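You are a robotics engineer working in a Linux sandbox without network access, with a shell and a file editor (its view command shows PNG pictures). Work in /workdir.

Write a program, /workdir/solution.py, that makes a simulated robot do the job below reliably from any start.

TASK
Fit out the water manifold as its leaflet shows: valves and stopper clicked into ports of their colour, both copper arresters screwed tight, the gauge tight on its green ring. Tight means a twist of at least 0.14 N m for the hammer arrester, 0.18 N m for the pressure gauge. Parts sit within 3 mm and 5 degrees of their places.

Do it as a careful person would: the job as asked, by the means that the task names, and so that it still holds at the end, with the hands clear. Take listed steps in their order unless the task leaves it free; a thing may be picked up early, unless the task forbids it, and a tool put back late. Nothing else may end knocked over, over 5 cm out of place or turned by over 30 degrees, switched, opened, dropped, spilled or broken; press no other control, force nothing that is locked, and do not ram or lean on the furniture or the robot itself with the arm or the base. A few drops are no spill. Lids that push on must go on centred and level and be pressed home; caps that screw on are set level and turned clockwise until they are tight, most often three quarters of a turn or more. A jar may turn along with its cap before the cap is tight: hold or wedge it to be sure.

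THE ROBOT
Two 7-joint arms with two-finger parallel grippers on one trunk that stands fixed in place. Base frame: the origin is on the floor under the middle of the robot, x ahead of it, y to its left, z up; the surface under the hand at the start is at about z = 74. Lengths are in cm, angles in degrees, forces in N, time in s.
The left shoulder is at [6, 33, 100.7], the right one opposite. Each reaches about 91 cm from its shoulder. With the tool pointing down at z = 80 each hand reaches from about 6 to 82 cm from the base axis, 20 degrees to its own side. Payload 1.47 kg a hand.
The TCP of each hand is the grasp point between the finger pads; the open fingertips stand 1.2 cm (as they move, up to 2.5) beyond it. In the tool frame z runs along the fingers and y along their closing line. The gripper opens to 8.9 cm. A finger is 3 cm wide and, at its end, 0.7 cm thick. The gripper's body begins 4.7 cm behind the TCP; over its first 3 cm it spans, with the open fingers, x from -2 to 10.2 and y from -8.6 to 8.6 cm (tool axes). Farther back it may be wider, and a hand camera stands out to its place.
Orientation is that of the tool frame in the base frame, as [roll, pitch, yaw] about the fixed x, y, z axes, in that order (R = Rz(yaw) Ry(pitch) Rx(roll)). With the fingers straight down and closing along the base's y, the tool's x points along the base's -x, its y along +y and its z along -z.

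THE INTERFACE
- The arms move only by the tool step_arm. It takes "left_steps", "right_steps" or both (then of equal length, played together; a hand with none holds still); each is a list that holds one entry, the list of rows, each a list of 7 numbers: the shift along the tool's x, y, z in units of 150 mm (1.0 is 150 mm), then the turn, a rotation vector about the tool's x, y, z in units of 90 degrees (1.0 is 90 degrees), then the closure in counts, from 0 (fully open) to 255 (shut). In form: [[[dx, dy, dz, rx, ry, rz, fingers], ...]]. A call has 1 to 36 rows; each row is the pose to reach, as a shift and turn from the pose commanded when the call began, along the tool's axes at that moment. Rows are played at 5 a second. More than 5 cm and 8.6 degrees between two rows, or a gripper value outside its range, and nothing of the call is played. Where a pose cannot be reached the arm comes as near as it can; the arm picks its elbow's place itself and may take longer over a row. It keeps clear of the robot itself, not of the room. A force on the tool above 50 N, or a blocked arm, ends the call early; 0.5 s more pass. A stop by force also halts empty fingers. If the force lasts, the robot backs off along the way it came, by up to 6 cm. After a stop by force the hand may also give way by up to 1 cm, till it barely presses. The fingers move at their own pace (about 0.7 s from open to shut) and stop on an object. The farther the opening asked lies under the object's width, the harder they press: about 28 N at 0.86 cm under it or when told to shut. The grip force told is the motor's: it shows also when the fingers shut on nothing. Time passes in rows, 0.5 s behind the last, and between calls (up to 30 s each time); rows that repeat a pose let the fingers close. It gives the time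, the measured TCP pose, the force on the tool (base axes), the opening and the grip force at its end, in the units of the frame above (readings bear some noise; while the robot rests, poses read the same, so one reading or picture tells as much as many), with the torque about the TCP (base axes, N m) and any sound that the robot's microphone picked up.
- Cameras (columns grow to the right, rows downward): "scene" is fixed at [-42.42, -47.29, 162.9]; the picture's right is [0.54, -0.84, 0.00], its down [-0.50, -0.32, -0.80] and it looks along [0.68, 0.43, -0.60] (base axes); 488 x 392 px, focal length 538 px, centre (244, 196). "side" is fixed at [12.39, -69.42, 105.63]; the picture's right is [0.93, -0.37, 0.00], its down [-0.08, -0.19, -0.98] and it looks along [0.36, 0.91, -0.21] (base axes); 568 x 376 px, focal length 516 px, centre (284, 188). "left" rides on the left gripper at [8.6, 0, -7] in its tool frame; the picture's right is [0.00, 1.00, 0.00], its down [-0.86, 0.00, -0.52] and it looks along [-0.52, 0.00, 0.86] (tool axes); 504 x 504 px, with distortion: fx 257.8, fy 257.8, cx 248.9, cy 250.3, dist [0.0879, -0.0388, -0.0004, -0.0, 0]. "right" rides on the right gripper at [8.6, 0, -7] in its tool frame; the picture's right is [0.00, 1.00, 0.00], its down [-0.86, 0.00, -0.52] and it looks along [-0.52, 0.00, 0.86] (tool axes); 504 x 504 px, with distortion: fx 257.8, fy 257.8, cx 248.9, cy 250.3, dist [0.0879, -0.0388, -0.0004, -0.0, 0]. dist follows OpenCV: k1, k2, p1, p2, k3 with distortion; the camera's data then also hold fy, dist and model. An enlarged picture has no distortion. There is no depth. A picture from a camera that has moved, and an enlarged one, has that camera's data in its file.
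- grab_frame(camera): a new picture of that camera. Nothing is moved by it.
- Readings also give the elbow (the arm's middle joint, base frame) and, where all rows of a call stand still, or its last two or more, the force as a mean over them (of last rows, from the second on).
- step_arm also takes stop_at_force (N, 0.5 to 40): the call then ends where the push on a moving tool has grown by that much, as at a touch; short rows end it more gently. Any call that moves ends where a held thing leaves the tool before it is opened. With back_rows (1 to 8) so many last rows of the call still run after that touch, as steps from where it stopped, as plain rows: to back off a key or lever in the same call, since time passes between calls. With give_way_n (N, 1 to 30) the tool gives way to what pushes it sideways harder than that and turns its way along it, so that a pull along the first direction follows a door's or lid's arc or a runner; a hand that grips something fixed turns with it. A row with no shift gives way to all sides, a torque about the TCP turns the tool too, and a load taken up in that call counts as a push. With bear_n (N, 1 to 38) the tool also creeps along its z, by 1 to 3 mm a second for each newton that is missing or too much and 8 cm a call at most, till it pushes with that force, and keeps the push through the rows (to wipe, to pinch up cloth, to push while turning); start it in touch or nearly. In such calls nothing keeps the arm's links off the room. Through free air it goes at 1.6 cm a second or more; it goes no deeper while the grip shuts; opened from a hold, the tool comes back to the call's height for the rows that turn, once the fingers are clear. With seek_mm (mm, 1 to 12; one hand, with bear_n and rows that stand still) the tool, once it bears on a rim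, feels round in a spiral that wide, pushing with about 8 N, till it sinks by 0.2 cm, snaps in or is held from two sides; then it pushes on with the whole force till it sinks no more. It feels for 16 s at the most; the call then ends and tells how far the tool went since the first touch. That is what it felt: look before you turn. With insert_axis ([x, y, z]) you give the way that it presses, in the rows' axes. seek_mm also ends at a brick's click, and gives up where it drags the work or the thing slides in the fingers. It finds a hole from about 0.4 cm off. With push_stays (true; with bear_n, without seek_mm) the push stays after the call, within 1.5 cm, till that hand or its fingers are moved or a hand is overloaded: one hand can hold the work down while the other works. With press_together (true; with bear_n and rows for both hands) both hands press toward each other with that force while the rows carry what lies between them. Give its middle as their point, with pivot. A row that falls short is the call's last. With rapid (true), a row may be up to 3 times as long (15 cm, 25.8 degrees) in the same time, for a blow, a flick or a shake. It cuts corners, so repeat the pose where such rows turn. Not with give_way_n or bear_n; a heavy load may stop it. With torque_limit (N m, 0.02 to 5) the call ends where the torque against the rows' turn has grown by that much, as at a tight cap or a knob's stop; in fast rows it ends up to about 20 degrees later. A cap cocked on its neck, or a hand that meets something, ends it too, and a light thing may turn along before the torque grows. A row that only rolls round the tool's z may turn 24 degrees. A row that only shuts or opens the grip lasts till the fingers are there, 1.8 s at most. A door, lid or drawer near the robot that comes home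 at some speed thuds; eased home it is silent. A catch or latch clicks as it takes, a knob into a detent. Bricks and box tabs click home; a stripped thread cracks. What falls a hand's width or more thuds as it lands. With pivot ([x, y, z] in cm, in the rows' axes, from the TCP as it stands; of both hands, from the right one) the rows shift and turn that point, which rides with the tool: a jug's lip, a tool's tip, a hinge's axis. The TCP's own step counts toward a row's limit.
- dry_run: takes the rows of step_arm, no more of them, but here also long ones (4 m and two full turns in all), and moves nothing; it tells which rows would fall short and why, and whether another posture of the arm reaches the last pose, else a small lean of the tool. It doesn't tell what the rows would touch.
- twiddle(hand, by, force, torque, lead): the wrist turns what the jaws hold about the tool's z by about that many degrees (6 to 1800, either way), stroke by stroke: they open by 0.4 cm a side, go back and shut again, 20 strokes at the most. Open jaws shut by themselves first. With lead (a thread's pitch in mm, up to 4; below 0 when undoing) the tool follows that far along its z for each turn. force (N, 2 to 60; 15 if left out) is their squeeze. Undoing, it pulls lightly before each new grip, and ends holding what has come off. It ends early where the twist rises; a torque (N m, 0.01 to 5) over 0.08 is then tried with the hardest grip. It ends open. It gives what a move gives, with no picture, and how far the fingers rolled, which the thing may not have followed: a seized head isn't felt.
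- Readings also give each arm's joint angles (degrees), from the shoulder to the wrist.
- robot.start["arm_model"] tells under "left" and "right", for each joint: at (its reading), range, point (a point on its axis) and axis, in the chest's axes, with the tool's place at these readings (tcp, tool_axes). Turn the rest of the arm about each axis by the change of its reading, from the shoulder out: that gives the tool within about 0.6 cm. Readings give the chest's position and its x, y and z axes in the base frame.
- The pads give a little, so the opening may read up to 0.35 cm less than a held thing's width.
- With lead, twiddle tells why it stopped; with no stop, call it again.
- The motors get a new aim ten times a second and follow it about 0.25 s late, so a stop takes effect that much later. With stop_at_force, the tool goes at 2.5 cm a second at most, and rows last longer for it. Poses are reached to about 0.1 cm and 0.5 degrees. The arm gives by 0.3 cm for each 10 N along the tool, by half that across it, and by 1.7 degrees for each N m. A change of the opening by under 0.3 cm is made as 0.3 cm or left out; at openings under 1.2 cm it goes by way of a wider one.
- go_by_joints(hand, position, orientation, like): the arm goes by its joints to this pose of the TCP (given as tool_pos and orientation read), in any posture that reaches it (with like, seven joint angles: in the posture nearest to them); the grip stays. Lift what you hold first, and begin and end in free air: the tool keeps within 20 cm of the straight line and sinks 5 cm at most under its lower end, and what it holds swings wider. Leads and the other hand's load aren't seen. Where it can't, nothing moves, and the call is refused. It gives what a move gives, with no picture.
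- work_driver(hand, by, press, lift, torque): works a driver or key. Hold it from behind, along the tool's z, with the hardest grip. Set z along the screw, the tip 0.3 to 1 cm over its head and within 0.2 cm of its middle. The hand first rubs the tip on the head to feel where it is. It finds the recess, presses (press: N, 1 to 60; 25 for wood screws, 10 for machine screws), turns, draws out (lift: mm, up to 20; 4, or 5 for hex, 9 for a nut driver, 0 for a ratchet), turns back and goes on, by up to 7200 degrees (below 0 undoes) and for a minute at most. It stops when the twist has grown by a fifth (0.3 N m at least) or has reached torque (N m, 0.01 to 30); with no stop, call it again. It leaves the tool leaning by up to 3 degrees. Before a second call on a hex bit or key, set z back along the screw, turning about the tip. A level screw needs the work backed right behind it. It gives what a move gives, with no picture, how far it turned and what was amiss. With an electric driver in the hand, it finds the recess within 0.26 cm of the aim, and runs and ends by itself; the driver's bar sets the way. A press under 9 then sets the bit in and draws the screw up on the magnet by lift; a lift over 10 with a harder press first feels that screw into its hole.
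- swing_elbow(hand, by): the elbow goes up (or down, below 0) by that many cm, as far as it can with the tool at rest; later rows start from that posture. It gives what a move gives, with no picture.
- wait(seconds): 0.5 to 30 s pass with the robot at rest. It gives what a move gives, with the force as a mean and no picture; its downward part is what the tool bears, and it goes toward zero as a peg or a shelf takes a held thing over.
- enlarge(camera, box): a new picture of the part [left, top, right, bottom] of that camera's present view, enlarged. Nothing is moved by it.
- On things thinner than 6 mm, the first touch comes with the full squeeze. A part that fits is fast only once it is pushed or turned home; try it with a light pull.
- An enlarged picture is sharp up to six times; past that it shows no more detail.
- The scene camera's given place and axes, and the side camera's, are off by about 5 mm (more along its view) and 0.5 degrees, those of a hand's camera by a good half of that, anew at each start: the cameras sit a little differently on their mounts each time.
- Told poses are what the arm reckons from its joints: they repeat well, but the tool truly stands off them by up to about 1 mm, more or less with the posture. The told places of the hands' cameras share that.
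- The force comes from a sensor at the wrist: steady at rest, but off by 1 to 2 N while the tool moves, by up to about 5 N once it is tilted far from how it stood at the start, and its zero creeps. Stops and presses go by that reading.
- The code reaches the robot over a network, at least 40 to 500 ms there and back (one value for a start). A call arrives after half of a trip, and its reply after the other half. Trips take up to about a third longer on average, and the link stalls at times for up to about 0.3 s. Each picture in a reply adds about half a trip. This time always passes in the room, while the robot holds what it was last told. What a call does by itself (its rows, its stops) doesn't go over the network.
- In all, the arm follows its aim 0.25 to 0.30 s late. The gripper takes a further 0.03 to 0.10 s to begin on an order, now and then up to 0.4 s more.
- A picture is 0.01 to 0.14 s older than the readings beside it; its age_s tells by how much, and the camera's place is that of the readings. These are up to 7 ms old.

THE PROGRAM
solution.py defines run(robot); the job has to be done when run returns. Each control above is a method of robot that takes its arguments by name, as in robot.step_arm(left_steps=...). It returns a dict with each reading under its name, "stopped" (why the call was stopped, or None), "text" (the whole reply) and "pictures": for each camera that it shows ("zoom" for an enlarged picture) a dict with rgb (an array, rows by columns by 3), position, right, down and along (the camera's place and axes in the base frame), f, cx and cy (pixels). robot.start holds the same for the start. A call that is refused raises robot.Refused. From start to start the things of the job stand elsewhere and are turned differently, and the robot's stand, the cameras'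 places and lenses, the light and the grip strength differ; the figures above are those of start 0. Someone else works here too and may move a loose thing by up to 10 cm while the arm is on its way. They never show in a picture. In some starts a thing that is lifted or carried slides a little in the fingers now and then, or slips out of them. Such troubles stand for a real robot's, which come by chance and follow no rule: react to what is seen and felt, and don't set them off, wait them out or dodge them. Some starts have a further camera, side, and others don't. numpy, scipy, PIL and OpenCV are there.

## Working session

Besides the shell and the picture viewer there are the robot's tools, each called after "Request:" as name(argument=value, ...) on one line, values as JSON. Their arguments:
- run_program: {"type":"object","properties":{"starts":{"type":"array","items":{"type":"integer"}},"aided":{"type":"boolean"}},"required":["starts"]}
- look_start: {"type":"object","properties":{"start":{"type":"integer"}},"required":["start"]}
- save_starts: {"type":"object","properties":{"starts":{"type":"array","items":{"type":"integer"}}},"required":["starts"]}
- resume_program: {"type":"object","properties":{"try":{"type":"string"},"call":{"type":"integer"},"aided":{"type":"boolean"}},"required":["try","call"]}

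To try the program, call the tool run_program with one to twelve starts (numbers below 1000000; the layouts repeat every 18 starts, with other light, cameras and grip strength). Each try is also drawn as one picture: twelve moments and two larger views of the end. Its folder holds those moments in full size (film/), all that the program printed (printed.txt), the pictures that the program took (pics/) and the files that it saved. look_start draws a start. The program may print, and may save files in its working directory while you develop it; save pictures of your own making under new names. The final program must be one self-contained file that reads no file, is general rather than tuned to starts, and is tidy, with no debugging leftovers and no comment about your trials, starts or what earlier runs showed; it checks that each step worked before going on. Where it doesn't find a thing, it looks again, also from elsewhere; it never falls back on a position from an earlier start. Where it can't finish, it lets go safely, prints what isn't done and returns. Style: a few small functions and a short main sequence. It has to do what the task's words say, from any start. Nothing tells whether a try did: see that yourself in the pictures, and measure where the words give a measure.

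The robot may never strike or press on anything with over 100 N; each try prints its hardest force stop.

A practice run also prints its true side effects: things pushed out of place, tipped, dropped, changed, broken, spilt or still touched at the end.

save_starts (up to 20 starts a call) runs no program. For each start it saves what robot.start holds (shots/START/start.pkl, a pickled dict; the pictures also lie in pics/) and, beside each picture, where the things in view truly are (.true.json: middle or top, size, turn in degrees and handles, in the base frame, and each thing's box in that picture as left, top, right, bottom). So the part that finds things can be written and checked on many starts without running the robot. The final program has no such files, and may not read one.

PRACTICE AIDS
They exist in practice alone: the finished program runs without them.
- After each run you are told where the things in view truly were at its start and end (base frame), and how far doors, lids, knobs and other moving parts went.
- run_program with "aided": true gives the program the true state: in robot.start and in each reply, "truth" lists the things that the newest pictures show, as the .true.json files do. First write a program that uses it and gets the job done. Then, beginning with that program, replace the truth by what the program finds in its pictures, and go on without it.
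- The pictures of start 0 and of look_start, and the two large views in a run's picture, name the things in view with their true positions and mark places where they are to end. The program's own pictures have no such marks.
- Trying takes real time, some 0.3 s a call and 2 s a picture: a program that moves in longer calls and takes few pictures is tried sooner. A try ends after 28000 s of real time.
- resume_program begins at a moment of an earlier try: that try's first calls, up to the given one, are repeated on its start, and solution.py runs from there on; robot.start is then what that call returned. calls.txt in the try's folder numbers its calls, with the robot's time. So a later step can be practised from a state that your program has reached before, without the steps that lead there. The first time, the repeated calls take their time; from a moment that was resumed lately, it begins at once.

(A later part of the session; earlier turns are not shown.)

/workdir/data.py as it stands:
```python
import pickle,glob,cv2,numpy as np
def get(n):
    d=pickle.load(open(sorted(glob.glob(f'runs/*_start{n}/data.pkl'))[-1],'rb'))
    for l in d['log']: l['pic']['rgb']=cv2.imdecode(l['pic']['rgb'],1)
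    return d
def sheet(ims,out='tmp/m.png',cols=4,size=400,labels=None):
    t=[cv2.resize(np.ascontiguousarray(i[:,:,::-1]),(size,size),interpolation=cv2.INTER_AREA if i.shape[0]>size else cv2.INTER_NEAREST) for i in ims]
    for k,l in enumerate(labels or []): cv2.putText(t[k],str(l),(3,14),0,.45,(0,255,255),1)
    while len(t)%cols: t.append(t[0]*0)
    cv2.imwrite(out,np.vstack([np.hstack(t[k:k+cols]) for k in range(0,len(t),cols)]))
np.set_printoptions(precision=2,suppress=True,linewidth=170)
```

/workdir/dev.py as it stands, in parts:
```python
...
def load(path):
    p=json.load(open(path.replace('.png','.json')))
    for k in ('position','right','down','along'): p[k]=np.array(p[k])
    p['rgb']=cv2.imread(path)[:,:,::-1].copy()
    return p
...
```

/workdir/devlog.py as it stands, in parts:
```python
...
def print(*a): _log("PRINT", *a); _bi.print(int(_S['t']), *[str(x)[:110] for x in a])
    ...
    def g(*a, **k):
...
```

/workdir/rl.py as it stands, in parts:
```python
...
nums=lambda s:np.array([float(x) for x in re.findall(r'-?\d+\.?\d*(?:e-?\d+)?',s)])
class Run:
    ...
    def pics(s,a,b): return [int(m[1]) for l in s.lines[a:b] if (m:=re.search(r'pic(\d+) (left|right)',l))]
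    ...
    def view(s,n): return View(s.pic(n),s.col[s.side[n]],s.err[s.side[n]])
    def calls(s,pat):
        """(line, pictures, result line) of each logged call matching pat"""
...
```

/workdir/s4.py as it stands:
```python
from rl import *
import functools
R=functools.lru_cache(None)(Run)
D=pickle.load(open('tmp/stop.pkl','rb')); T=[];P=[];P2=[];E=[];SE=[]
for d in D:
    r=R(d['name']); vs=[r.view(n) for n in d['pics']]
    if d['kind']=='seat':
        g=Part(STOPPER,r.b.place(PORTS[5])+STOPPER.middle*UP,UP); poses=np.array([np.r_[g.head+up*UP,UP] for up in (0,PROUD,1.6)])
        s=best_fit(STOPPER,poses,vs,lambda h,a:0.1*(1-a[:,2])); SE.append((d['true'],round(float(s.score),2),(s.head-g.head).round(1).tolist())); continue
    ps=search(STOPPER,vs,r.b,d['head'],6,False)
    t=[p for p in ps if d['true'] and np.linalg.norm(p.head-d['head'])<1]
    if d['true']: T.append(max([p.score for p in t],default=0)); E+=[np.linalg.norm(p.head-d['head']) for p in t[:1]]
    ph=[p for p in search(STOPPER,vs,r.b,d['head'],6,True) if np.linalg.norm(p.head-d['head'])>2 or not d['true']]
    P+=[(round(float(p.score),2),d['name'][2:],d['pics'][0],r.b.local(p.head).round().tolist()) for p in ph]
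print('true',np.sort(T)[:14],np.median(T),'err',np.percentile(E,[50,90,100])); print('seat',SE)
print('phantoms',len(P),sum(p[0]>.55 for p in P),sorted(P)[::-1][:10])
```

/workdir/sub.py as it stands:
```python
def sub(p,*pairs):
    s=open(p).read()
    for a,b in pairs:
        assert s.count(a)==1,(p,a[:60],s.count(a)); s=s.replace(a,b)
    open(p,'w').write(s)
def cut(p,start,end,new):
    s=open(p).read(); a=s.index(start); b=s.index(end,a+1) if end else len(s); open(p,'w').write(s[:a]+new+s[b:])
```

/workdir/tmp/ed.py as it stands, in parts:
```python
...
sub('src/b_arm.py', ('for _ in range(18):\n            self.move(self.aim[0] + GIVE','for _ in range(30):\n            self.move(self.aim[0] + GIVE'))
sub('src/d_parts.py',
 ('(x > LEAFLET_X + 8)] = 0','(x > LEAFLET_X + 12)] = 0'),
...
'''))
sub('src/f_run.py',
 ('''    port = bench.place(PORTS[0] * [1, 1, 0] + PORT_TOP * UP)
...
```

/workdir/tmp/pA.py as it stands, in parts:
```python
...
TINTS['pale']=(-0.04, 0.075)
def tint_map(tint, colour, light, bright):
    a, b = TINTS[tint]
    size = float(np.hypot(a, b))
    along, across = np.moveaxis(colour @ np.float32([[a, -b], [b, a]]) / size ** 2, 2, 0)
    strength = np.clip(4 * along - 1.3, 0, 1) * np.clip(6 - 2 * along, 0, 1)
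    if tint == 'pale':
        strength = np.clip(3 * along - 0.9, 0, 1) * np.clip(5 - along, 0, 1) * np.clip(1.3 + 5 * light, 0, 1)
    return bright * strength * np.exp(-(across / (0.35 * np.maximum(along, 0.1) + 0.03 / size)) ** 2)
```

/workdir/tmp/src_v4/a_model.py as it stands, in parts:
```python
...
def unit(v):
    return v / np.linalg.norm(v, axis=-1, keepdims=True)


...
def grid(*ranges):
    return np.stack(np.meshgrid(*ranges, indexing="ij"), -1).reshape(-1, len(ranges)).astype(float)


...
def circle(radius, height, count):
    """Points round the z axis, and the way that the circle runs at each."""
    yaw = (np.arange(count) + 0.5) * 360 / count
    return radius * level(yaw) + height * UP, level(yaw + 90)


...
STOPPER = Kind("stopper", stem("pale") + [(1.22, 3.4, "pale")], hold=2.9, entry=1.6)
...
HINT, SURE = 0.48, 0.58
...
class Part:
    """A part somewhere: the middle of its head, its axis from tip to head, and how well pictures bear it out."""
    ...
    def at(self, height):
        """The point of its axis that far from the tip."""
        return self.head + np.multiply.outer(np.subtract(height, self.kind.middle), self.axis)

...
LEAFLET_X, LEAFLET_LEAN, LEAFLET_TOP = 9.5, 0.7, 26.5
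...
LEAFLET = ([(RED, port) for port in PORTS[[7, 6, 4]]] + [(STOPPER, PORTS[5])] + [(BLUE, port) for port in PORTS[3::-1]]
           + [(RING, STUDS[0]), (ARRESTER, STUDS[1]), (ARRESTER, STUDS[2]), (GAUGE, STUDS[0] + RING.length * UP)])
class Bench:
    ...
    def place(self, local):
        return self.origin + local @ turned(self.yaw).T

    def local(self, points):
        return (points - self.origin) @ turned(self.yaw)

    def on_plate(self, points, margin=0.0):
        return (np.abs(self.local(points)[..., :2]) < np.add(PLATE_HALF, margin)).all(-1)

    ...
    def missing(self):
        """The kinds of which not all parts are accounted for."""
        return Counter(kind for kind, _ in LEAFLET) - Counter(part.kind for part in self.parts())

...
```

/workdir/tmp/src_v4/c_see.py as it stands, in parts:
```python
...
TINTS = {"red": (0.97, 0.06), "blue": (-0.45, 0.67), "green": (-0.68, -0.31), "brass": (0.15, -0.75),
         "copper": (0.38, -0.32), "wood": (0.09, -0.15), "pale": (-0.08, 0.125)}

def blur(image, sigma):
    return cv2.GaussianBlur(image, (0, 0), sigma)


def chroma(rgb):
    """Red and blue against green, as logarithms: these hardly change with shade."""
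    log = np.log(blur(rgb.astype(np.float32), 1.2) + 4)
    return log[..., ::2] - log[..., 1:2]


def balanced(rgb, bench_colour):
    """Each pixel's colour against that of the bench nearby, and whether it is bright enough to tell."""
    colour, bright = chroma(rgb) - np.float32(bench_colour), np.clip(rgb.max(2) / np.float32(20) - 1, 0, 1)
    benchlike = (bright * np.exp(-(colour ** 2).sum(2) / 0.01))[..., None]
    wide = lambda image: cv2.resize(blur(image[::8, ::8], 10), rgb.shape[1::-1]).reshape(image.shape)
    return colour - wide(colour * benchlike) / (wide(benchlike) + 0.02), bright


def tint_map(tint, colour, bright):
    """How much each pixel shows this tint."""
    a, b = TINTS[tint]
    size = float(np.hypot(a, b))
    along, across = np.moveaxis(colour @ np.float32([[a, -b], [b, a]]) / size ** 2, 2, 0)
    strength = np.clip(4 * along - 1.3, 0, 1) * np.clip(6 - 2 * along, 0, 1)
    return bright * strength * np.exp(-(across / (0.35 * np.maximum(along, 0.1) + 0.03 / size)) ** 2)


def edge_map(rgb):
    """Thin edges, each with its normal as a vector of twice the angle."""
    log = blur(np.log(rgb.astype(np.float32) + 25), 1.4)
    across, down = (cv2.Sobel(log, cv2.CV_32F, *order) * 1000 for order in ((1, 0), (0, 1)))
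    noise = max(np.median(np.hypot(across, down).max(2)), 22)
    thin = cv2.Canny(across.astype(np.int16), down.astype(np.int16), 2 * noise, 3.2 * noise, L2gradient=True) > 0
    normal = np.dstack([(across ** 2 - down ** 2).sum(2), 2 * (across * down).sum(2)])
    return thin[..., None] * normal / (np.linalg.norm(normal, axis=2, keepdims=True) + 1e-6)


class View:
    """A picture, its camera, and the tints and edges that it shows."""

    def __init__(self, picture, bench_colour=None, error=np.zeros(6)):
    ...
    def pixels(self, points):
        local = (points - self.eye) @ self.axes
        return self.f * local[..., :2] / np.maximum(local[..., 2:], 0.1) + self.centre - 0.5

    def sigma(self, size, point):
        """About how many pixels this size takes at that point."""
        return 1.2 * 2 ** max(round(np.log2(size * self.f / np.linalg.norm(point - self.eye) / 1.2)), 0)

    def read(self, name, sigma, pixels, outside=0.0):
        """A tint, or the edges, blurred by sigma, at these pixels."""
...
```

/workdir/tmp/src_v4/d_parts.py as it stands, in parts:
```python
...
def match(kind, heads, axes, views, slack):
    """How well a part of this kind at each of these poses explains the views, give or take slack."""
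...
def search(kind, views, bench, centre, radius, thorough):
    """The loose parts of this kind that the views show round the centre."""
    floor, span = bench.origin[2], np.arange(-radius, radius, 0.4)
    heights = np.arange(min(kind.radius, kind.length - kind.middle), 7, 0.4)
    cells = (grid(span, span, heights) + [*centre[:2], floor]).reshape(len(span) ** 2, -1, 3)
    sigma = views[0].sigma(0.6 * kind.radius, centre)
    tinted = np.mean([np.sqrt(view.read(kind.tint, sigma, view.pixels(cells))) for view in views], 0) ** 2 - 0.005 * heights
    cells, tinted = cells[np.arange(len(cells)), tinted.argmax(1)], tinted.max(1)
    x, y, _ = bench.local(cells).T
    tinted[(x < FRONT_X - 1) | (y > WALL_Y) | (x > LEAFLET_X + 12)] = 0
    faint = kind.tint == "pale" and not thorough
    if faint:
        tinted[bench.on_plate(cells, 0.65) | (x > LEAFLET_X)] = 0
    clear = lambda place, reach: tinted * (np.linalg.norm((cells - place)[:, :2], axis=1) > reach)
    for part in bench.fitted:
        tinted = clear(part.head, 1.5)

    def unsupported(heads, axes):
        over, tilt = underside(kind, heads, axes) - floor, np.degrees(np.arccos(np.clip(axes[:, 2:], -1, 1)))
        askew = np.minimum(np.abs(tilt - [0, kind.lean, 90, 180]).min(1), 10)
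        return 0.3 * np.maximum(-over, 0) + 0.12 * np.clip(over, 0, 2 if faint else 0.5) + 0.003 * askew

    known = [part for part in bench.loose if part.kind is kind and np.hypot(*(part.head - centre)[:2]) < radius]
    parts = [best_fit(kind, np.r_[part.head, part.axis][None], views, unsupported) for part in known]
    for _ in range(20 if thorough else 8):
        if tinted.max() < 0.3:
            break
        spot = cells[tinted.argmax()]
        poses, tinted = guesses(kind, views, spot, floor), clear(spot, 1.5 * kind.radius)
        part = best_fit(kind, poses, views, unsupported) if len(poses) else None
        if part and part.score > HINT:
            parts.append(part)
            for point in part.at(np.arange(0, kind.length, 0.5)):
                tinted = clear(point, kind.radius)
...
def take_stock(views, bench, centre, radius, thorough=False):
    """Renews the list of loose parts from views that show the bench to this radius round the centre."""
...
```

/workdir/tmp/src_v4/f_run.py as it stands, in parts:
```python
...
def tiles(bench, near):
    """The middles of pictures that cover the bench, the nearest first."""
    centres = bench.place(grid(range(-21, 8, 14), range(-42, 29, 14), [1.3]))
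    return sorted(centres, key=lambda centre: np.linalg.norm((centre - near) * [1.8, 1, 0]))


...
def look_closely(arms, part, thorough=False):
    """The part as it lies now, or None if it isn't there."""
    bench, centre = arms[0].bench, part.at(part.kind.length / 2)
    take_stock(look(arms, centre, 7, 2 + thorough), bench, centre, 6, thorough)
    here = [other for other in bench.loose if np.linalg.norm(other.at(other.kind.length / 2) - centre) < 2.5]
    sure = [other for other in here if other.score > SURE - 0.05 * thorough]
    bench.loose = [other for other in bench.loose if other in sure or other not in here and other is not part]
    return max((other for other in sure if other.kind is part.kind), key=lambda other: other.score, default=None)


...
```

```bash
cd /workdir; cat > s5.py <<'EOF'
"""redo the surveys of real runs"""
from rl import *
out=[]
for name in sys.argv[1:]:
    r=Run(name); b=r.b; (l,pics,_),=r.calls(r'^ *[0-9.]+ +survey'); ref=[]
    for l in r.lines:
        if ' stock <' in l:
            k=[k for k,_ in LEAFLET if k.name in l][0]; v=nums(l.split('<')[1]); p=Part(k,b.place(v[:3]),unit(v[3:6]),v[6])
            if np.linalg.norm(v[7:10])<1: ref.append(p)
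    t0=time.process_time(); C=tiles(b,b.place(np.array([-15,0,0]))); used=0
    for k in range(0,len(pics)-1,2):
        if not b.missing(): break
        vs=[r.view(n) for n in pics[k:k+2]]; used+=1
        c=min(C,key=lambda c:sum(np.linalg.norm(v.pixels(c)-252) for v in vs)); take_stock(vs,b,c,10.5)
    good=[p for p in b.loose if any(p.kind is q.kind and np.linalg.norm(p.head-q.head)<1 for q in ref)]
    print(name[4:],f'{used}/{len(pics)//2} tiles {time.process_time()-t0:.0f}s ref{len(ref)} found{len(good)}',' '.join(f'{p.kind.name[0]}{p.score:.2f}' for p in good if p.kind.tint=='pale' or p.score<.6),'| extra',' '.join(f'{p.kind.name[:2]}{p.score:.2f}{b.local(p.head).round().astype(int).tolist()}'.replace(' ','') for p in b.loose if p not in good))
EOF
python - <<'EOF'
from sub import *
sub('src/c_see.py',
('"pale": (-0.08, 0.125)}','"pale": (-0.04, 0.075)}'),
('''    """Each pixel's colour against that of the bench nearby, and whether it is bright enough to tell."""
    colour, bright = chroma(rgb) - np.float32(bench_colour), np.clip(rgb.max(2) / np.float32(20) - 1, 0, 1)
''','''    """Each pixel's colour and lightness against those of the bench nearby, and whether it is bright enough to tell."""
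    colour, bright = chroma(rgb) - np.float32(bench_colour), np.clip(rgb.max(2) / np.float32(20) - 1, 0, 1)
    light = np.log(blur(rgb.mean(2, np.float32), 1.2) + 4)
    looks = np.dstack([colour, light - float(np.percentile(light, 90))])
'''),
('''    return colour - wide(colour * benchlike) / (wide(benchlike) + 0.02), bright
''','''    looks -= wide(looks * benchlike) / (wide(benchlike) + 0.08)
    return looks[..., :2], looks[..., 2], bright
'''),
('def tint_map(tint, colour, bright):','def tint_map(tint, colour, light, bright):'),
('''    strength = np.clip(4 * along - 1.3, 0, 1) * np.clip(6 - 2 * along, 0, 1)
''','''    if tint == "pale":
        strength = np.clip(3 * along - 0.9, 0, 1) * np.clip(5 - along, 0, 1) * np.clip(1.3 + 5 * light, 0, 1)
    else:
        strength = np.clip(4 * along - 1.3, 0, 1) * np.clip(6 - 2 * along, 0, 1)
'''))
sub('src/d_parts.py',
('''    tinted = np.mean([np.sqrt(view.read(kind.tint, sigma, view.pixels(cells))) for view in views], 0) ** 2 - 0.005 * heights
''','''    blob = lambda view, pixels: view.read(kind.tint, sigma, pixels) - 0.6 * view.read(kind.tint, 4 * sigma, pixels)
    tinted = np.mean([np.sqrt(np.maximum(blob(view, view.pixels(cells)), 0)) for view in views], 0) ** 2 - 0.005 * heights
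'''),
('''    faint = kind.tint == "pale" and not thorough
    if faint:
        tinted[bench.on_plate(cells, 0.65) | (x > LEAFLET_X)] = 0
''',''),
('np.clip(over, 0, 2 if faint else 0.5)','np.clip(over, 0, 2 if kind.tint == "pale" and not thorough else 0.5)'),
('if tinted.max() < 0.3:','if tinted.max() < 0.25:'))
EOF
python s5.py 022_start20 022_start23 022_start25 022_start26 022_start27 022_start28 022_start29 022_start34 > tmp/o.txt & python s5.py 023_start{30,31,32,33,35,37,40,45,52}; wait; cat tmp/o.txt
```

```text
start30 10/12 tiles 18s ref11 found11 g0.70 | extra st0.65[-21,-26,1] ri0.49[-9,-40,6]
start31 12/12 tiles 23s ref11 found11 g0.72 r0.57 s0.55 | extra st0.48[-25,36,2]
start32 12/12 tiles 27s ref11 found11 g0.67 s0.75 | extra st0.55[15,-7,3] st0.56[15,-4,3]
start33 10/10 tiles 22s ref12 found12 g0.73 s0.66 | extra 
start35 10/10 tiles 20s ref12 found12 g0.76 s0.58 | extra 
start37 9/12 tiles 16s ref12 found12 g0.64 s0.61 b0.59 | extra 
start40 10/10 tiles 22s ref12 found12 g0.78 s0.73 | extra ar0.55[-25,8,3]
start45 12/12 tiles 23s ref12 found11 g0.69 s0.71 | extra ri0.51[-8,-39,6]
start52 9/9 tiles 17s ref12 found12 g0.71 s0.75 | extra 
start20 10/10 tiles 19s ref12 found12 g0.72 s0.71 | extra ri0.52[-8,-39,6]
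start23 10/10 tiles 17s ref12 found12 g0.76 s0.74 | extra 
start25 10/10 tiles 18s ref12 found12 g0.77 s0.64 | extra ri0.50[-8,-39,7]
start26 9/9 tiles 21s ref12 found11 g0.75 | extra 
start27 12/12 tiles 21s ref11 found11 g0.72 s0.68 | extra ri0.50[-8,-39,6]
start28 9/9 tiles 21s ref12 found11 g0.67 | extra ar0.55[-12,-23,4]
start29 9/9 tiles 20s ref12 found12 g0.69 s0.70 | extra 
start34 9/9 tiles 19s ref12 found12 g0.70 s0.71 | extra 
```

```bash
cd /workdir; cat > s6.py <<'EOF'
from rl import *
ims=[]
for name in sys.argv[1:]:
    r=Run(name); b=r.b; (l,pics,_),=r.calls(r'^ *[0-9.]+ +survey'); C=tiles(b,b.place(np.array([-15,0,0])))
    v=nums([l for l in r.lines if ' stock <stopper' in l and np.linalg.norm(nums(l.split('<')[1])[7:10])<1][0].split('<')[1]); p=Part(STOPPER,b.place(v[:3]),unit(v[3:6]))
    for k in range(0,len(pics)-1,2):
        vs=[r.view(n) for n in pics[k:k+2]]; c=min(C,key=lambda c:sum(np.linalg.norm(v.pixels(c)-252) for v in vs))
        if np.abs(c-p.head)[:2].max()<10:
            sg=vs[0].sigma(.6*1.22,c)
            print(name,pics[k],b.local(c),b.local(p.head),'match',match(STOPPER,np.array([p.head]*2),np.array([p.axis]*2),vs,.06)[0],sg,[(v.read('pale',sg,v.pixels(p.head[None])),v.read('pale',4*sg,v.pixels(p.head[None]))) for v in vs],[(b.local(q.head),q.score) for q in search(STOPPER,vs,b,c,10.5,False)])
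            for v in vs: ims+=[v.rgb,np.dstack([tint_map('pale',*v.colours)*255]*3).astype(np.uint8)]
sheet(ims[:12],cols=4,size=260)
EOF
python s6.py 022_start26 022_start28
```

```text
022_start26 27 [-7.  28.   1.3] [-9.63 29.04  1.37] match 0.6865109617686054 19.2 [(array([0.73], dtype=float32), array([0.49], dtype=float32)), (array([0.75], dtype=float32), array([0.62], dtype=float32))] []
022_start28 25 [-21.   28.    1.3] [-17.5   25.8    1.28] match 0.4792356450664026 19.2 [(array([0.85], dtype=float32), array([0.64], dtype=float32)), (array([0.76], dtype=float32), array([0.64], dtype=float32))] []
```

View /workdir/tmp/m.png

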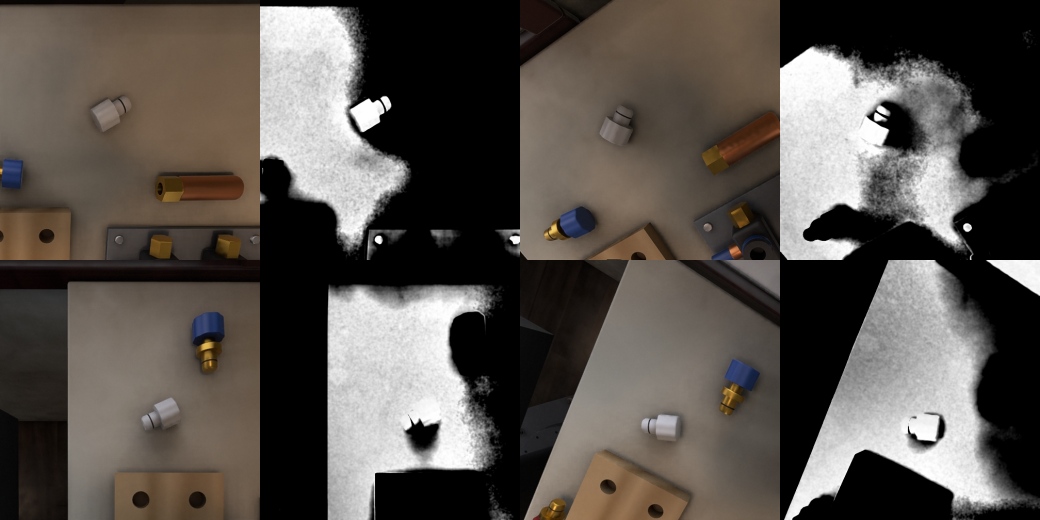

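```bash
cd /workdir; cat > s7.py <<'EOF'
"""pixel-level data for the pale cue -> tmp/pale.pkl"""
from rl import *
import functools
R=functools.lru_cache(None)(Run); D=pickle.load(open('tmp/stop.pkl','rb')); O=[]
def add(r,n,head,axis,true,tag):
    v=r.view(n); t=unit(v.eye-head); side=unit(np.cross(t,[.3,.5,.1])); up=np.cross(t,side); g=grid(*[np.linspace(-.75,.75,7)]*2)
    ins=v.pixels(head+g[:,:1]*side+g[:,1:]*up); ring=v.pixels(np.vstack([circle(x,0,40)[0] for x in (3.2,4,5)])+[*head[:2],r.b.origin[2]])
    ok=lambda p:p[((p>0)&(p<503)).all(1)].astype(int)
    if len(ok(ins))==len(ins): O.append(dict(rgb=cv2.imencode('.png',v.rgb)[1],col=r.col[r.side[n]],f=v.f,ins=ok(ins),ring=ok(ring),true=true,tag=tag,name=f'{r.name[2:]}:{n}'))
for d in D:
    for n in d['pics']: add(R(d['name']),n,d['head'],d['axis'],d['true'],'plate' if R(d['name']).b.on_plate(d['head']) else 'look')
for name in sorted({d['name'] for d in D}):
    r=R(name); (l,pics,_),=r.calls(r'^ *[0-9.]+ +survey'); L=[l for l in r.lines if ' stock <stopper' in l and np.linalg.norm(nums(l.split('<')[1])[7:10])<1]
    for l in L[:1]:
        v=nums(l.split('<')[1]); h=r.b.place(v[:3])
        for n in pics:
            if np.abs(r.view(n).pixels(h)-252).max()<190: add(r,n,h,None,True,'tile')
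pickle.dump(O,open('tmp/pale.pkl','wb')); print(Counter((o['tag'],bool(o['true'])) for o in O))
EOF
python s7.py; cat > s8.py <<'EOF'
from rl import *
O=pickle.load(open('tmp/pale.pkl','rb'))
for o in O: o['rgb']=cv2.imdecode(o['rgb'],1); o['c']=chroma(o['rgb'])-np.float32(o['col']); o['L']=np.log(blur(o['rgb'].mean(2,np.float32),1.2)+4); o['L']-=float(np.percentile(o['L'],90)); o['br']=np.clip(o['rgb'].max(2)/np.float32(20)-1,0,1); o['c']=o['c'][::2,::2].copy(); o['L']=o['L'][::2,::2].copy(); o['br']=o['br'][::2,::2].copy(); del o['rgb']
def axes(c):
    a,b=-0.04,0.075; return np.moveaxis(c@np.float32([[a,-b],[b,a]])/(a*a+b*b),2,0)
def cue(c,light,br):
    along,across=axes(c); return br*np.clip(3*along-.9,0,1)*np.clip(5-along,0,1)*np.clip(1.3+5*light,0,1)*np.exp(-(across/(.35*np.maximum(along,.1)+.35))**2)
wide=lambda im,s=10:cv2.resize(blur(im[::4,::4],s),im.shape[1::-1]).reshape(im.shape)
def gauss(fl,wf,s=10):
    def f(o):
        x=np.dstack([o['c'],o['L']]); w=(o['br']*wf(o))[...,None]; x=x-wide(x*w,s)/(wide(w,s)+fl); return cue(x[...,:2],x[...,2],o['br'])
    return f
iso=lambda o:np.exp(-(o['c']**2).sum(2)/.01)
def aniso(k):
    def w(o): a,b=axes(o['c']); return np.exp(-(a/k)**2-(b/1.)**2)
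    return w
def median(cm,lo):
    def f(o):
        x=np.dstack([o['c'],o['L']/4]); k=int(cm*o['f']/25/8)//2*2+1
        m=cv2.resize(cv2.medianBlur(np.clip(x[::4,::4]*300+128,0,255).astype(np.uint8),k),x.shape[1::-1])/np.float32(300)-np.float32(128/300)
        y=x-m; light=4*y[...,2]
        return np.maximum(cue(y[...,:2],light,o['br']),cue(o['c'],0,o['br'])*np.clip(5*(light-lo),0,1))
    return f
def both(fl,lo,k):
    def f(o):
        light=o['L']-wide(o['L'],8); return np.maximum(gauss(fl,aniso(k))(o),cue(o['c'],o['L'],o['br'])*np.clip(5*(light-lo),0,1))
    return f
V={'iso.08':gauss(.08,iso),'iso.02':gauss(.02,iso),'an2.5 .02':gauss(.02,aniso(2.5)),'an2 .02':gauss(.02,aniso(2)),'med9':median(9,.2),'med12':median(12,.15),'both':both(.02,.3,2)}
if __name__=='__main__':
  for nm,f in V.items():
    M=[f(o) for o in O]; at=lambda m,p:m[p[:,1]//2,p[:,0]//2].mean()
    I=np.array([at(m,o['ins']) for m,o in zip(M,O)]); Rg=np.array([at(m,o['ring']) for m,o in zip(M,O)]); s=''
    for tag in ('look','tile','plate'):
        k=np.array([o['tag']==tag and o['true'] for o in O]); s+=f" {tag} in{np.percentile(I[k],[0,5,20])} ring{np.percentile(Rg[k],[80,97])}"
    k=np.array([not o['true'] for o in O]); print(f'{nm:10}',s,'ph',np.percentile(I[k],[70,90]),'area %.2f'%np.mean([m.mean() for m in M]))
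EOF
python s8.py
```

```text
Counter({('look', True): 88, ('plate', False): 80, ('tile', True): 71, ('look', False): 6, ('plate', True): 6})
iso.08      look in[0.51 0.57 0.79] ring[0.16 0.47] tile in[0.55 0.7  0.78] ring[0.3  0.64] plate in[0.85 0.86 0.88] ring[0.26 0.31] ph [0.29 0.63] area 0.12
iso.02      look in[0.47 0.61 0.78] ring[0.09 0.46] tile in[0.55 0.7  0.78] ring[0.25 0.58] plate in[0.09 0.1  0.13] ring[0.31 0.33] ph [0.47 0.89] area 0.12
an2.5 .02   look in[0.36 0.48 0.74] ring[0.09 0.25] tile in[0.52 0.69 0.78] ring[0.25 0.39] plate in[0. 0. 0.] ring[0.23 0.23] ph [0.45 0.89] area 0.10
an2 .02     look in[0.39 0.53 0.76] ring[0.07 0.26] tile in[0.53 0.69 0.78] ring[0.24 0.45] plate in[0. 0. 0.] ring[0.23 0.25] ph [0.41 0.83] area 0.10
med9        look in[0.33 0.43 0.72] ring[0.08 0.19] tile in[0.51 0.63 0.75] ring[0.18 0.29] plate in[0.92 0.93 0.95] ring[0.28 0.3 ] ph [0.35 0.63] area 0.08
med12       look in[0.34 0.52 0.75] ring[0.14 0.25] tile in[0.52 0.65 0.75] ring[0.23 0.34] plate in[0.92 0.93 0.95] ring[0.3  0.41] ph [0.41 0.76] area 0.11
both        look in[0.39 0.53 0.76] ring[0.13 0.27] tile in[0.53 0.69 0.78] ring[0.25 0.45] plate in[0.92 0.92 0.95] ring[0.32 0.34] ph [0.41 0.83] area 0.11
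```

```bash
cd /workdir; cat > s9.py <<'EOF'
from s8 import *
def med(cm,k3,t0,gl=-9):
    def f(o):
        x=np.dstack([o['c'],o['L']/4]); k=int(cm*o['f']/25/8)//2*2+1
        m=cv2.resize(cv2.medianBlur(np.clip(x[::4,::4]*300+128.5,0,255).astype(np.uint8),k),x.shape[1::-1])/np.float32(300)-np.float32(128/300)
        y=x-m; light=4*y[...,2]; a,b=axes(o['c']); da,_=axes(y[...,:2])
        hue=np.clip(3*a-1.2,0,1)*np.clip(6-a,0,1)*np.exp(-(b/(.35*np.maximum(a,.1)+.35))**2)
        return o['br']*hue*np.clip(3*(da+k3*light-t0),0,1)*np.clip(1.5+5*light,0,1)*np.clip(5*(o['L']-gl),0,1)
    return f
V={f'med{a}':med(*a) for a in [(10,3,.35),(10,2,.35),(10,2,.3,-.65),(10,3,.45,-.65),(13,2,.35,-.65)]}
for nm,f in V.items():
    M=[f(o) for o in O]; at=lambda m,p:m[p[:,1]//2,p[:,0]//2].mean()
    I=np.array([at(m,o['ins']) for m,o in zip(M,O)]); Rg=np.array([at(m,o['ring']) for m,o in zip(M,O)]); s=''
    for tag in ('look','tile','plate'):
        k=np.array([o['tag']==tag and o['true'] for o in O]); s+=f" {tag} in{np.percentile(I[k],[0,5,20])} ring{np.percentile(Rg[k],[80,97])}"
    k=np.array([not o['true'] for o in O]); print(f'{nm:10}',s,'ph',np.percentile(I[k],[70,90]),'area %.2f'%np.mean([m.mean() for m in M]))
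    if nm=='med(10, 2, 0.3, -0.65)':
        T=np.array([o['true'] for o in O]); idx=list(np.argsort(np.where(T,I,9))[:5])+list(np.argsort(np.where(T,-Rg,9))[:4])+list(np.argsort(np.where(T,9,-I))[:3]); P=pickle.load(open('tmp/pale.pkl','rb'))
        a=[cv2.imdecode(P[i]['rgb'],1) for i in idx]; a=[np.clip(x*(170/np.percentile(x,90)),0,255).astype(np.uint8) for x in a]; b=[np.dstack([M[i]*255]*3).astype(np.uint8) for i in idx]
        sheet(a[:6]+b[:6]+a[6:]+b[6:],cols=6,size=220)
EOF
python s9.py
```

```text
med(10, 3, 0.35)  look in[0.38 0.49 0.75] ring[0.11 0.22] tile in[0.48 0.64 0.73] ring[0.18 0.34] plate in[0.92 0.92 0.95] ring[0.41 0.53] ph [0.47 0.82] area 0.11
med(10, 2, 0.35)  look in[0.37 0.47 0.76] ring[0.1  0.19] tile in[0.49 0.65 0.75] ring[0.16 0.33] plate in[0.9  0.91 0.93] ring[0.37 0.41] ph [0.44 0.75] area 0.10
med(10, 2, 0.3, -0.65)  look in[0.42 0.49 0.76] ring[0.07 0.19] tile in[0.5  0.66 0.76] ring[0.16 0.31] plate in[0.9  0.91 0.94] ring[0.38 0.43] ph [0.44 0.8 ] area 0.08
med(10, 3, 0.45, -0.65)  look in[0.32 0.44 0.7 ] ring[0.08 0.19] tile in[0.47 0.59 0.73] ring[0.15 0.31] plate in[0.92 0.92 0.95] ring[0.35 0.42] ph [0.4  0.77] area 0.08
med(13, 2, 0.35, -0.65)  look in[0.39 0.48 0.75] ring[0.09 0.28] tile in[0.5  0.65 0.77] ring[0.15 0.32] plate in[0.91 0.91 0.93] ring[0.36 0.44] ph [0.45 0.83] area 0.08
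```

View /workdir/tmp/m.png

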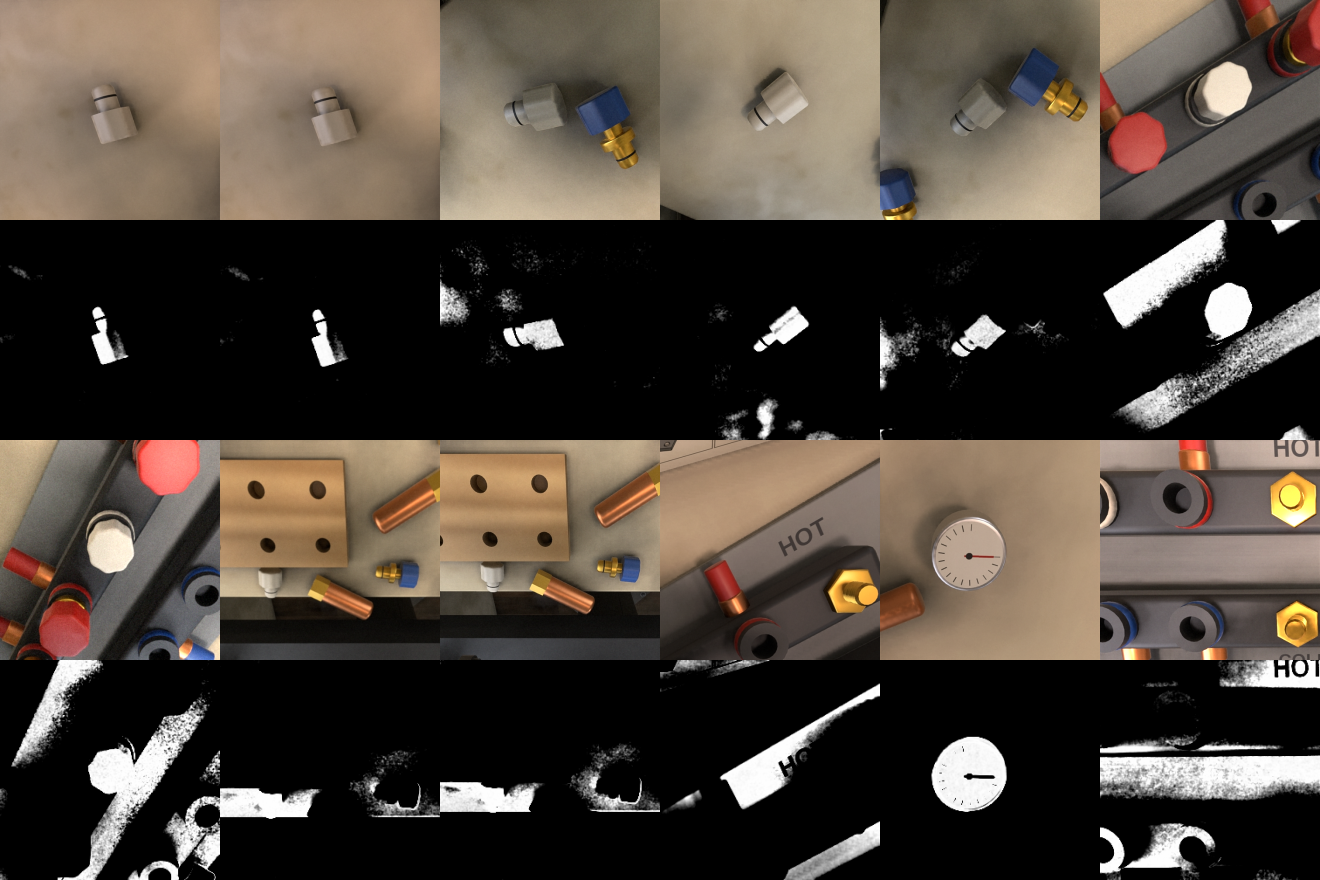

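```bash
cd /workdir; python - <<'EOF'
from sub import *
cut('src/c_see.py','def balanced(','def edge_map(','''def balanced(rgb, bench_colour):
    """Each pixel's colour and lightness against those of the bench nearby, and whether it is bright enough to tell."""
    colour, bright = chroma(rgb) - np.float32(bench_colour), np.clip(rgb.max(2) / np.float32(20) - 1, 0, 1)
    light = np.log(blur(rgb.mean(2, np.float32), 1.2) + 4)
    looks = np.dstack([colour, light - float(np.percentile(light, 90))])
    benchlike = (bright * np.exp(-(colour ** 2).sum(2) / 0.01))[..., None]
    wide = lambda image: cv2.resize(blur(image[::8, ::8], 10), rgb.shape[1::-1]).reshape(image.shape)
    looks -= wide(looks * benchlike) / (wide(benchlike) + 0.08)
    return looks[..., :2], looks[..., 2], bright


def stands_out(image):
    """How far each pixel lies over the median of those round it."""
    small = np.clip(128.5 + 20 * image[::8, ::8], 0, 255).astype(np.uint8)
    return image - (cv2.resize(cv2.medianBlur(small, 31), image.shape[::-1]) - np.float32(128)) / 20


def tint_map(tint, colour, light, bright):
    """How much each pixel shows this tint. Pale is what is cooler than the bench, no darker, and unlike its surroundings."""
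    a, b = TINTS[tint]
    size = float(np.hypot(a, b))
    along, across = np.moveaxis(colour @ np.float32([[a, -b], [b, a]]) / size ** 2, 2, 0)
    if tint == "pale":
        tests = [3 * along - 0.9, 5 - along, 1.3 + 5 * light, 3 * stands_out(along + 2 * light) - 0.5]
    else:
        tests = [4 * along - 1.3, 6 - 2 * along]
    return bright * np.clip(tests, 0, 1).prod(0) * np.exp(-(across / (0.35 * np.maximum(along, 0.1) + 0.03 / size)) ** 2)


''')
EOF
grep -n -A3 "def edge_map" src/c_see.py | head -5
python s4.py > tmp/o.txt & python s5.py 022_start26 022_start28 023_start{30,31,32,35,37,45}; wait; cat tmp/o.txt
```

```text
48:def edge_map(rgb):
49-    """Thin edges, each with its normal as a vector of twice the angle."""
50-    log = blur(np.log(rgb.astype(np.float32) + 25), 1.4)
51-    across, down = (cv2.Sobel(log, cv2.CV_32F, *order) * 1000 for order in ((1, 0), (0, 1)))
start26 9/9 tiles 19s ref12 found12 g0.75 s0.62 | extra 
start28 9/9 tiles 19s ref12 found11 g0.67 | extra ar0.55[-12,-23,4]
start30 10/12 tiles 14s ref11 found11 g0.70 | extra st0.64[-21,-26,1] ri0.49[-9,-40,6]
start31 12/12 tiles 17s ref11 found11 g0.71 r0.57 s0.55 | extra 
start32 12/12 tiles 17s ref11 found11 g0.66 s0.75 | extra st0.51[15,-4,3]
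start35 10/10 tiles 17s ref12 found12 g0.76 s0.58 | extra 
start37 9/12 tiles 13s ref12 found12 g0.64 s0.59 b0.59 | extra 
start45 12/12 tiles 17s ref12 found11 g0.68 s0.71 | extra ri0.51[-8,-39,6]
true [0.   0.57 0.57 0.6  0.6  0.62 0.63 0.64 0.65 0.65 0.65 0.65 0.66 0.66] 0.7391933231146401 err [0.1  0.19 0.21]
seat [(np.True_, 0.8, [0.0, -0.0, 0.0]), (np.False_, 0.22, [-0.7, 0.4, -0.8]), (np.True_, 0.84, [-0.1, 0.0, 0.1]), (np.False_, 0.24, [-0.8, -0.5, 0.0]), (np.False_, 0.32, [0.6, -0.3, 0.4]), (np.False_, 0.25, [-0.4, -0.6, -0.4])]
phantoms 8 5 [(0.62, '3_start52', 174, [-13.0, -23.0, 3.0]), (0.61, '3_start52', 174, [-12.0, -21.0, 3.0]), (0.6, '1_start21', 60, [-20.0, -24.0, 3.0]), (0.59, '3_start52', 174, [-13.0, -23.0, 4.0]), (0.56, '3_start52', 174, [-13.0, -23.0, 4.0]), (0.52, '3_start52', 174, [-13.0, -21.0, 4.0]), (0.51, '1_start21', 60, [-19.0, -24.0, 4.0]), (0.49, '1_start21', 60, [-18.0, -23.0, 4.0])]
```

```bash
cd /workdir; python s6.py 022_start28 023_start31 023_start35 | cut -c1-330; grep " stock" runs/023_start45/log.txt | cut -c1-110 | awk '$0 ~ /0\.[45][0-9] err/'
```

```text
022_start28 25 [-21.   28.    1.3] [-17.5   25.8    1.28] match 0.4190619749633001 19.2 [(array([0.48], dtype=float32), array([0.23], dtype=float32)), (array([0.5], dtype=float32), array([0.2], dtype=float32))] []
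023_start31 21 [-7.  14.   1.3] [-8.99 22.    1.23] match 0.6438352095768125 19.2 [(array([0.49], dtype=float32), array([0.32], dtype=float32)), (array([0.51], dtype=float32), array([0.08], dtype=float32))] [(array([-9.01, 22.02,  1.22]), np.float64(0.6487640448888151))]
023_start31 29 [-7.  28.   1.3] [-8.99 22.    1.23] match 0.5391925759515533 9.6 [(array([0.59], dtype=float32), array([0.14], dtype=float32)), (array([0.82], dtype=float32), array([0.18], dtype=float32))] [(array([-9.  , 22.  ,  1.23]), np.float64(0.5398515073281287))]
023_start35 11 [-21.    0.    1.3] [-26.17   1.8    1.74] match 0.5847983378424446 19.2 [(array([0.61], dtype=float32), array([0.26], dtype=float32)), (array([0.58], dtype=float32), array([0.15], dtype=float32))] [(array([-25.95,   1.72,   1.23]), np.float64(0.5771844527969366))]
 104.3    stock <ring [ -8.23 -39.22   6.48] [ 0.02 -0.97  0.25] 0.51 err[  5.42 -16.24   6.03] tilt75/0>
 104.3    stock <red valve [ 0.46 24.45  1.44] [-0.96  0.28  0.01] 0.48 err[ 0.13 -0.   -0.03] tilt89/90>
```

View /workdir/tmp/m.png

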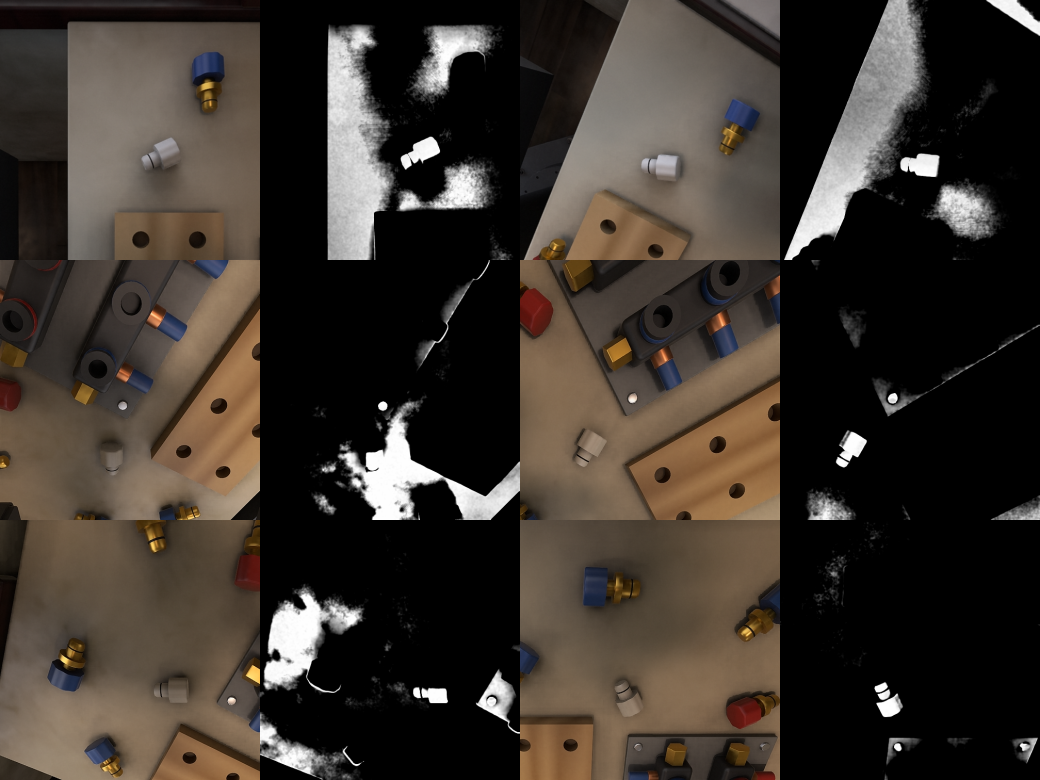

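```bash
cd /workdir; python - <<'EOF'
from sub import *
sub('src/d_parts.py',('range(20 if thorough else 8)','range(30 if thorough else 16)'),('sigma(0.6 * kind.radius, centre)','sigma(0.45 * kind.radius, centre)'),
('- 0.6 * view.read(kind.tint, 4 * sigma, pixels)','- 0.7 * view.read(kind.tint, 4 * sigma, pixels)'))
EOF
(python s5.py 022_start{20,23,25,26,27,28,29,34}; python s4.py) > tmp/o.txt & python s5.py 023_start{30,31,32,33,35,37,40,45,52} 021_start{18,19,21,22,23,24}; wait; cut -c1-250 tmp/o.txt
```

```text
start30 10/12 tiles 12s ref11 found11 g0.70 | extra st0.64[-21,-26,1] ri0.51[-24,-6,1]
start31 12/12 tiles 15s ref11 found11 g0.71 r0.57 s0.55 | extra ri0.51[-22,-19,2]
start32 12/12 tiles 16s ref11 found11 g0.66 s0.75 | extra st0.51[15,-4,3]
start33 10/10 tiles 18s ref12 found12 g0.72 s0.66 | extra 
start35 10/10 tiles 18s ref12 found12 g0.76 s0.58 | extra ar0.52[-19,-10,4]
start37 9/12 tiles 15s ref12 found12 g0.64 s0.59 b0.59 | extra ri0.49[-14,-19,1]
start40 10/10 tiles 16s ref12 found12 g0.78 s0.72 | extra ar0.51[-25,8,4] ar0.49[-24,-1,4]
start45 12/12 tiles 16s ref12 found12 g0.68 s0.71 r0.48 | extra 
start52 9/9 tiles 12s ref12 found12 g0.71 s0.75 | extra ri0.54[-26,-11,1]
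start18 10/10 tiles 18s ref12 found12 g0.64 s0.63 | extra 
start19 10/10 tiles 16s ref12 found12 g0.65 s0.68 r0.58 | extra ri0.48[-14,-18,1]
start21 12/12 tiles 22s ref12 found12 g0.75 s0.82 | extra 
start22 9/9 tiles 16s ref12 found12 g0.74 s0.70 | extra 
start23 10/12 tiles 15s ref0 found0  | extra ga0.76[-18,-12,3] ri0.87[-24,26,0] bl0.74[-7,-28,1] ar0.74[-12,-17,1] ar0.80[-5,30,1] st0.75[-24,-5,1] bl0.74[-7,-6,4] bl0.73[-20,12,4] re0.72[-10,25,1] bl0.65[-12,16,3] re0.64[-17,29,2] re0.64[-10,10,2] ri0.51[-24,27,1]
start24 10/10 tiles 15s ref12 found12 g0.76 s0.70 | extra 
start20 10/10 tiles 14s ref12 found12 g0.72 s0.71 | extra 
start23 10/10 tiles 12s ref12 found12 g0.76 s0.74 | extra 
start25 10/10 tiles 12s ref12 found13 g0.77 s0.64 r0.57 | extra 
start26 9/9 tiles 15s ref12 found12 g0.75 s0.62 | extra 
start27 12/12 tiles 18s ref11 found11 g0.72 s0.68 | extra 
start28 9/9 tiles 21s ref12 found12 g0.67 s0.63 | extra ar0.55[-12,-23,4]
start29 9/9 tiles 15s ref12 found12 g0.68 s0.70 | extra 
start34 9/9 tiles 14s ref12 found12 g0.70 s0.70 | extra 
true [0.   0.57 0.57 0.6  0.61 0.62 0.63 0.64 0.65 0.65 0.65 0.65 0.66 0.66] 0.7391933231146401 err [0.1  0.19 0.21]
seat [(np.True_, 0.8, [0.0, -0.0, 0.0]), (np.False_, 0.22, [-0.7, 0.4, -0.8]), (np.True_, 0.84, [-0.1, 0.0, 0.1]), (np.False_, 0.24, [-0.8, -0.5, 0.0]), (np.False_, 0.32, [0.6, -0.3, 0.4]), (np.False_, 0.25, [-0.4, -0.6, -0.4])]
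phantoms 7 4 [(0.62, '3_start52', 174, [-13.0, -23.0, 3.0]), (0.61, '3_start52', 174, [-12.0, -21.0, 3.0]), (0.6, '1_start21', 60, [-20.0, -24.0, 3.0]), (0.59, '3_start52', 174, [-13.0, -23.0, 4.0]), (0.52, '3_start52', 174, [-13.0, -21.0, 4.0]), (0.
```

```bash
cd /workdir; python - <<'EOF'
from sub import *
sub('src/f_run.py',('other.score > SURE - 0.05 * thorough]','other.score > (HINT + 0.02 if thorough else SURE - 0.03)]'))
EOF
cat s5.py > tmp/s5b.py; echo "    for p in b.loose:
        if p.kind is RED: print(b.local(p.head),p.axis,p.score)" >> tmp/s5b.py; cp tmp/s5b.py s5b.py; python s5b.py 022_start25; rm s5b.py; grep -n "press" runs/022_start34/log.txt | head -8 | cut -c1-150
```

```text
start25 10/10 tiles 13s ref12 found13 g0.77 s0.64 r0.57 | extra 
[-25.33   6.89   1.41] [-0.58 -0.82 -0.  ] 0.6955443792180225
[-13.23  28.34   1.38] [0.65 0.76 0.01] 0.6466198055073146
[-10.78  18.36   1.45] [ 0.05  1.   -0.  ] 0.6392076122478688
23:  36.0   press  [-3.4  -2.25  5.6 ] 3
136: 136.6    press  [ 3.4  13.35  8.67] 35
226: 234.4    press  [3.4  8.15 8.67] 35
291: 301.7    press  [3.4  8.15 8.67] 35
359: 375.7    press  [ 3.4  -2.25  8.67] 35
453: 478.9    press  [3.4  2.95 7.4 ] 35
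547: 590.6    press  [-3.4  13.35  8.67] 35
668: 731.7    press  [-3.4   8.15  8.67] 35
```

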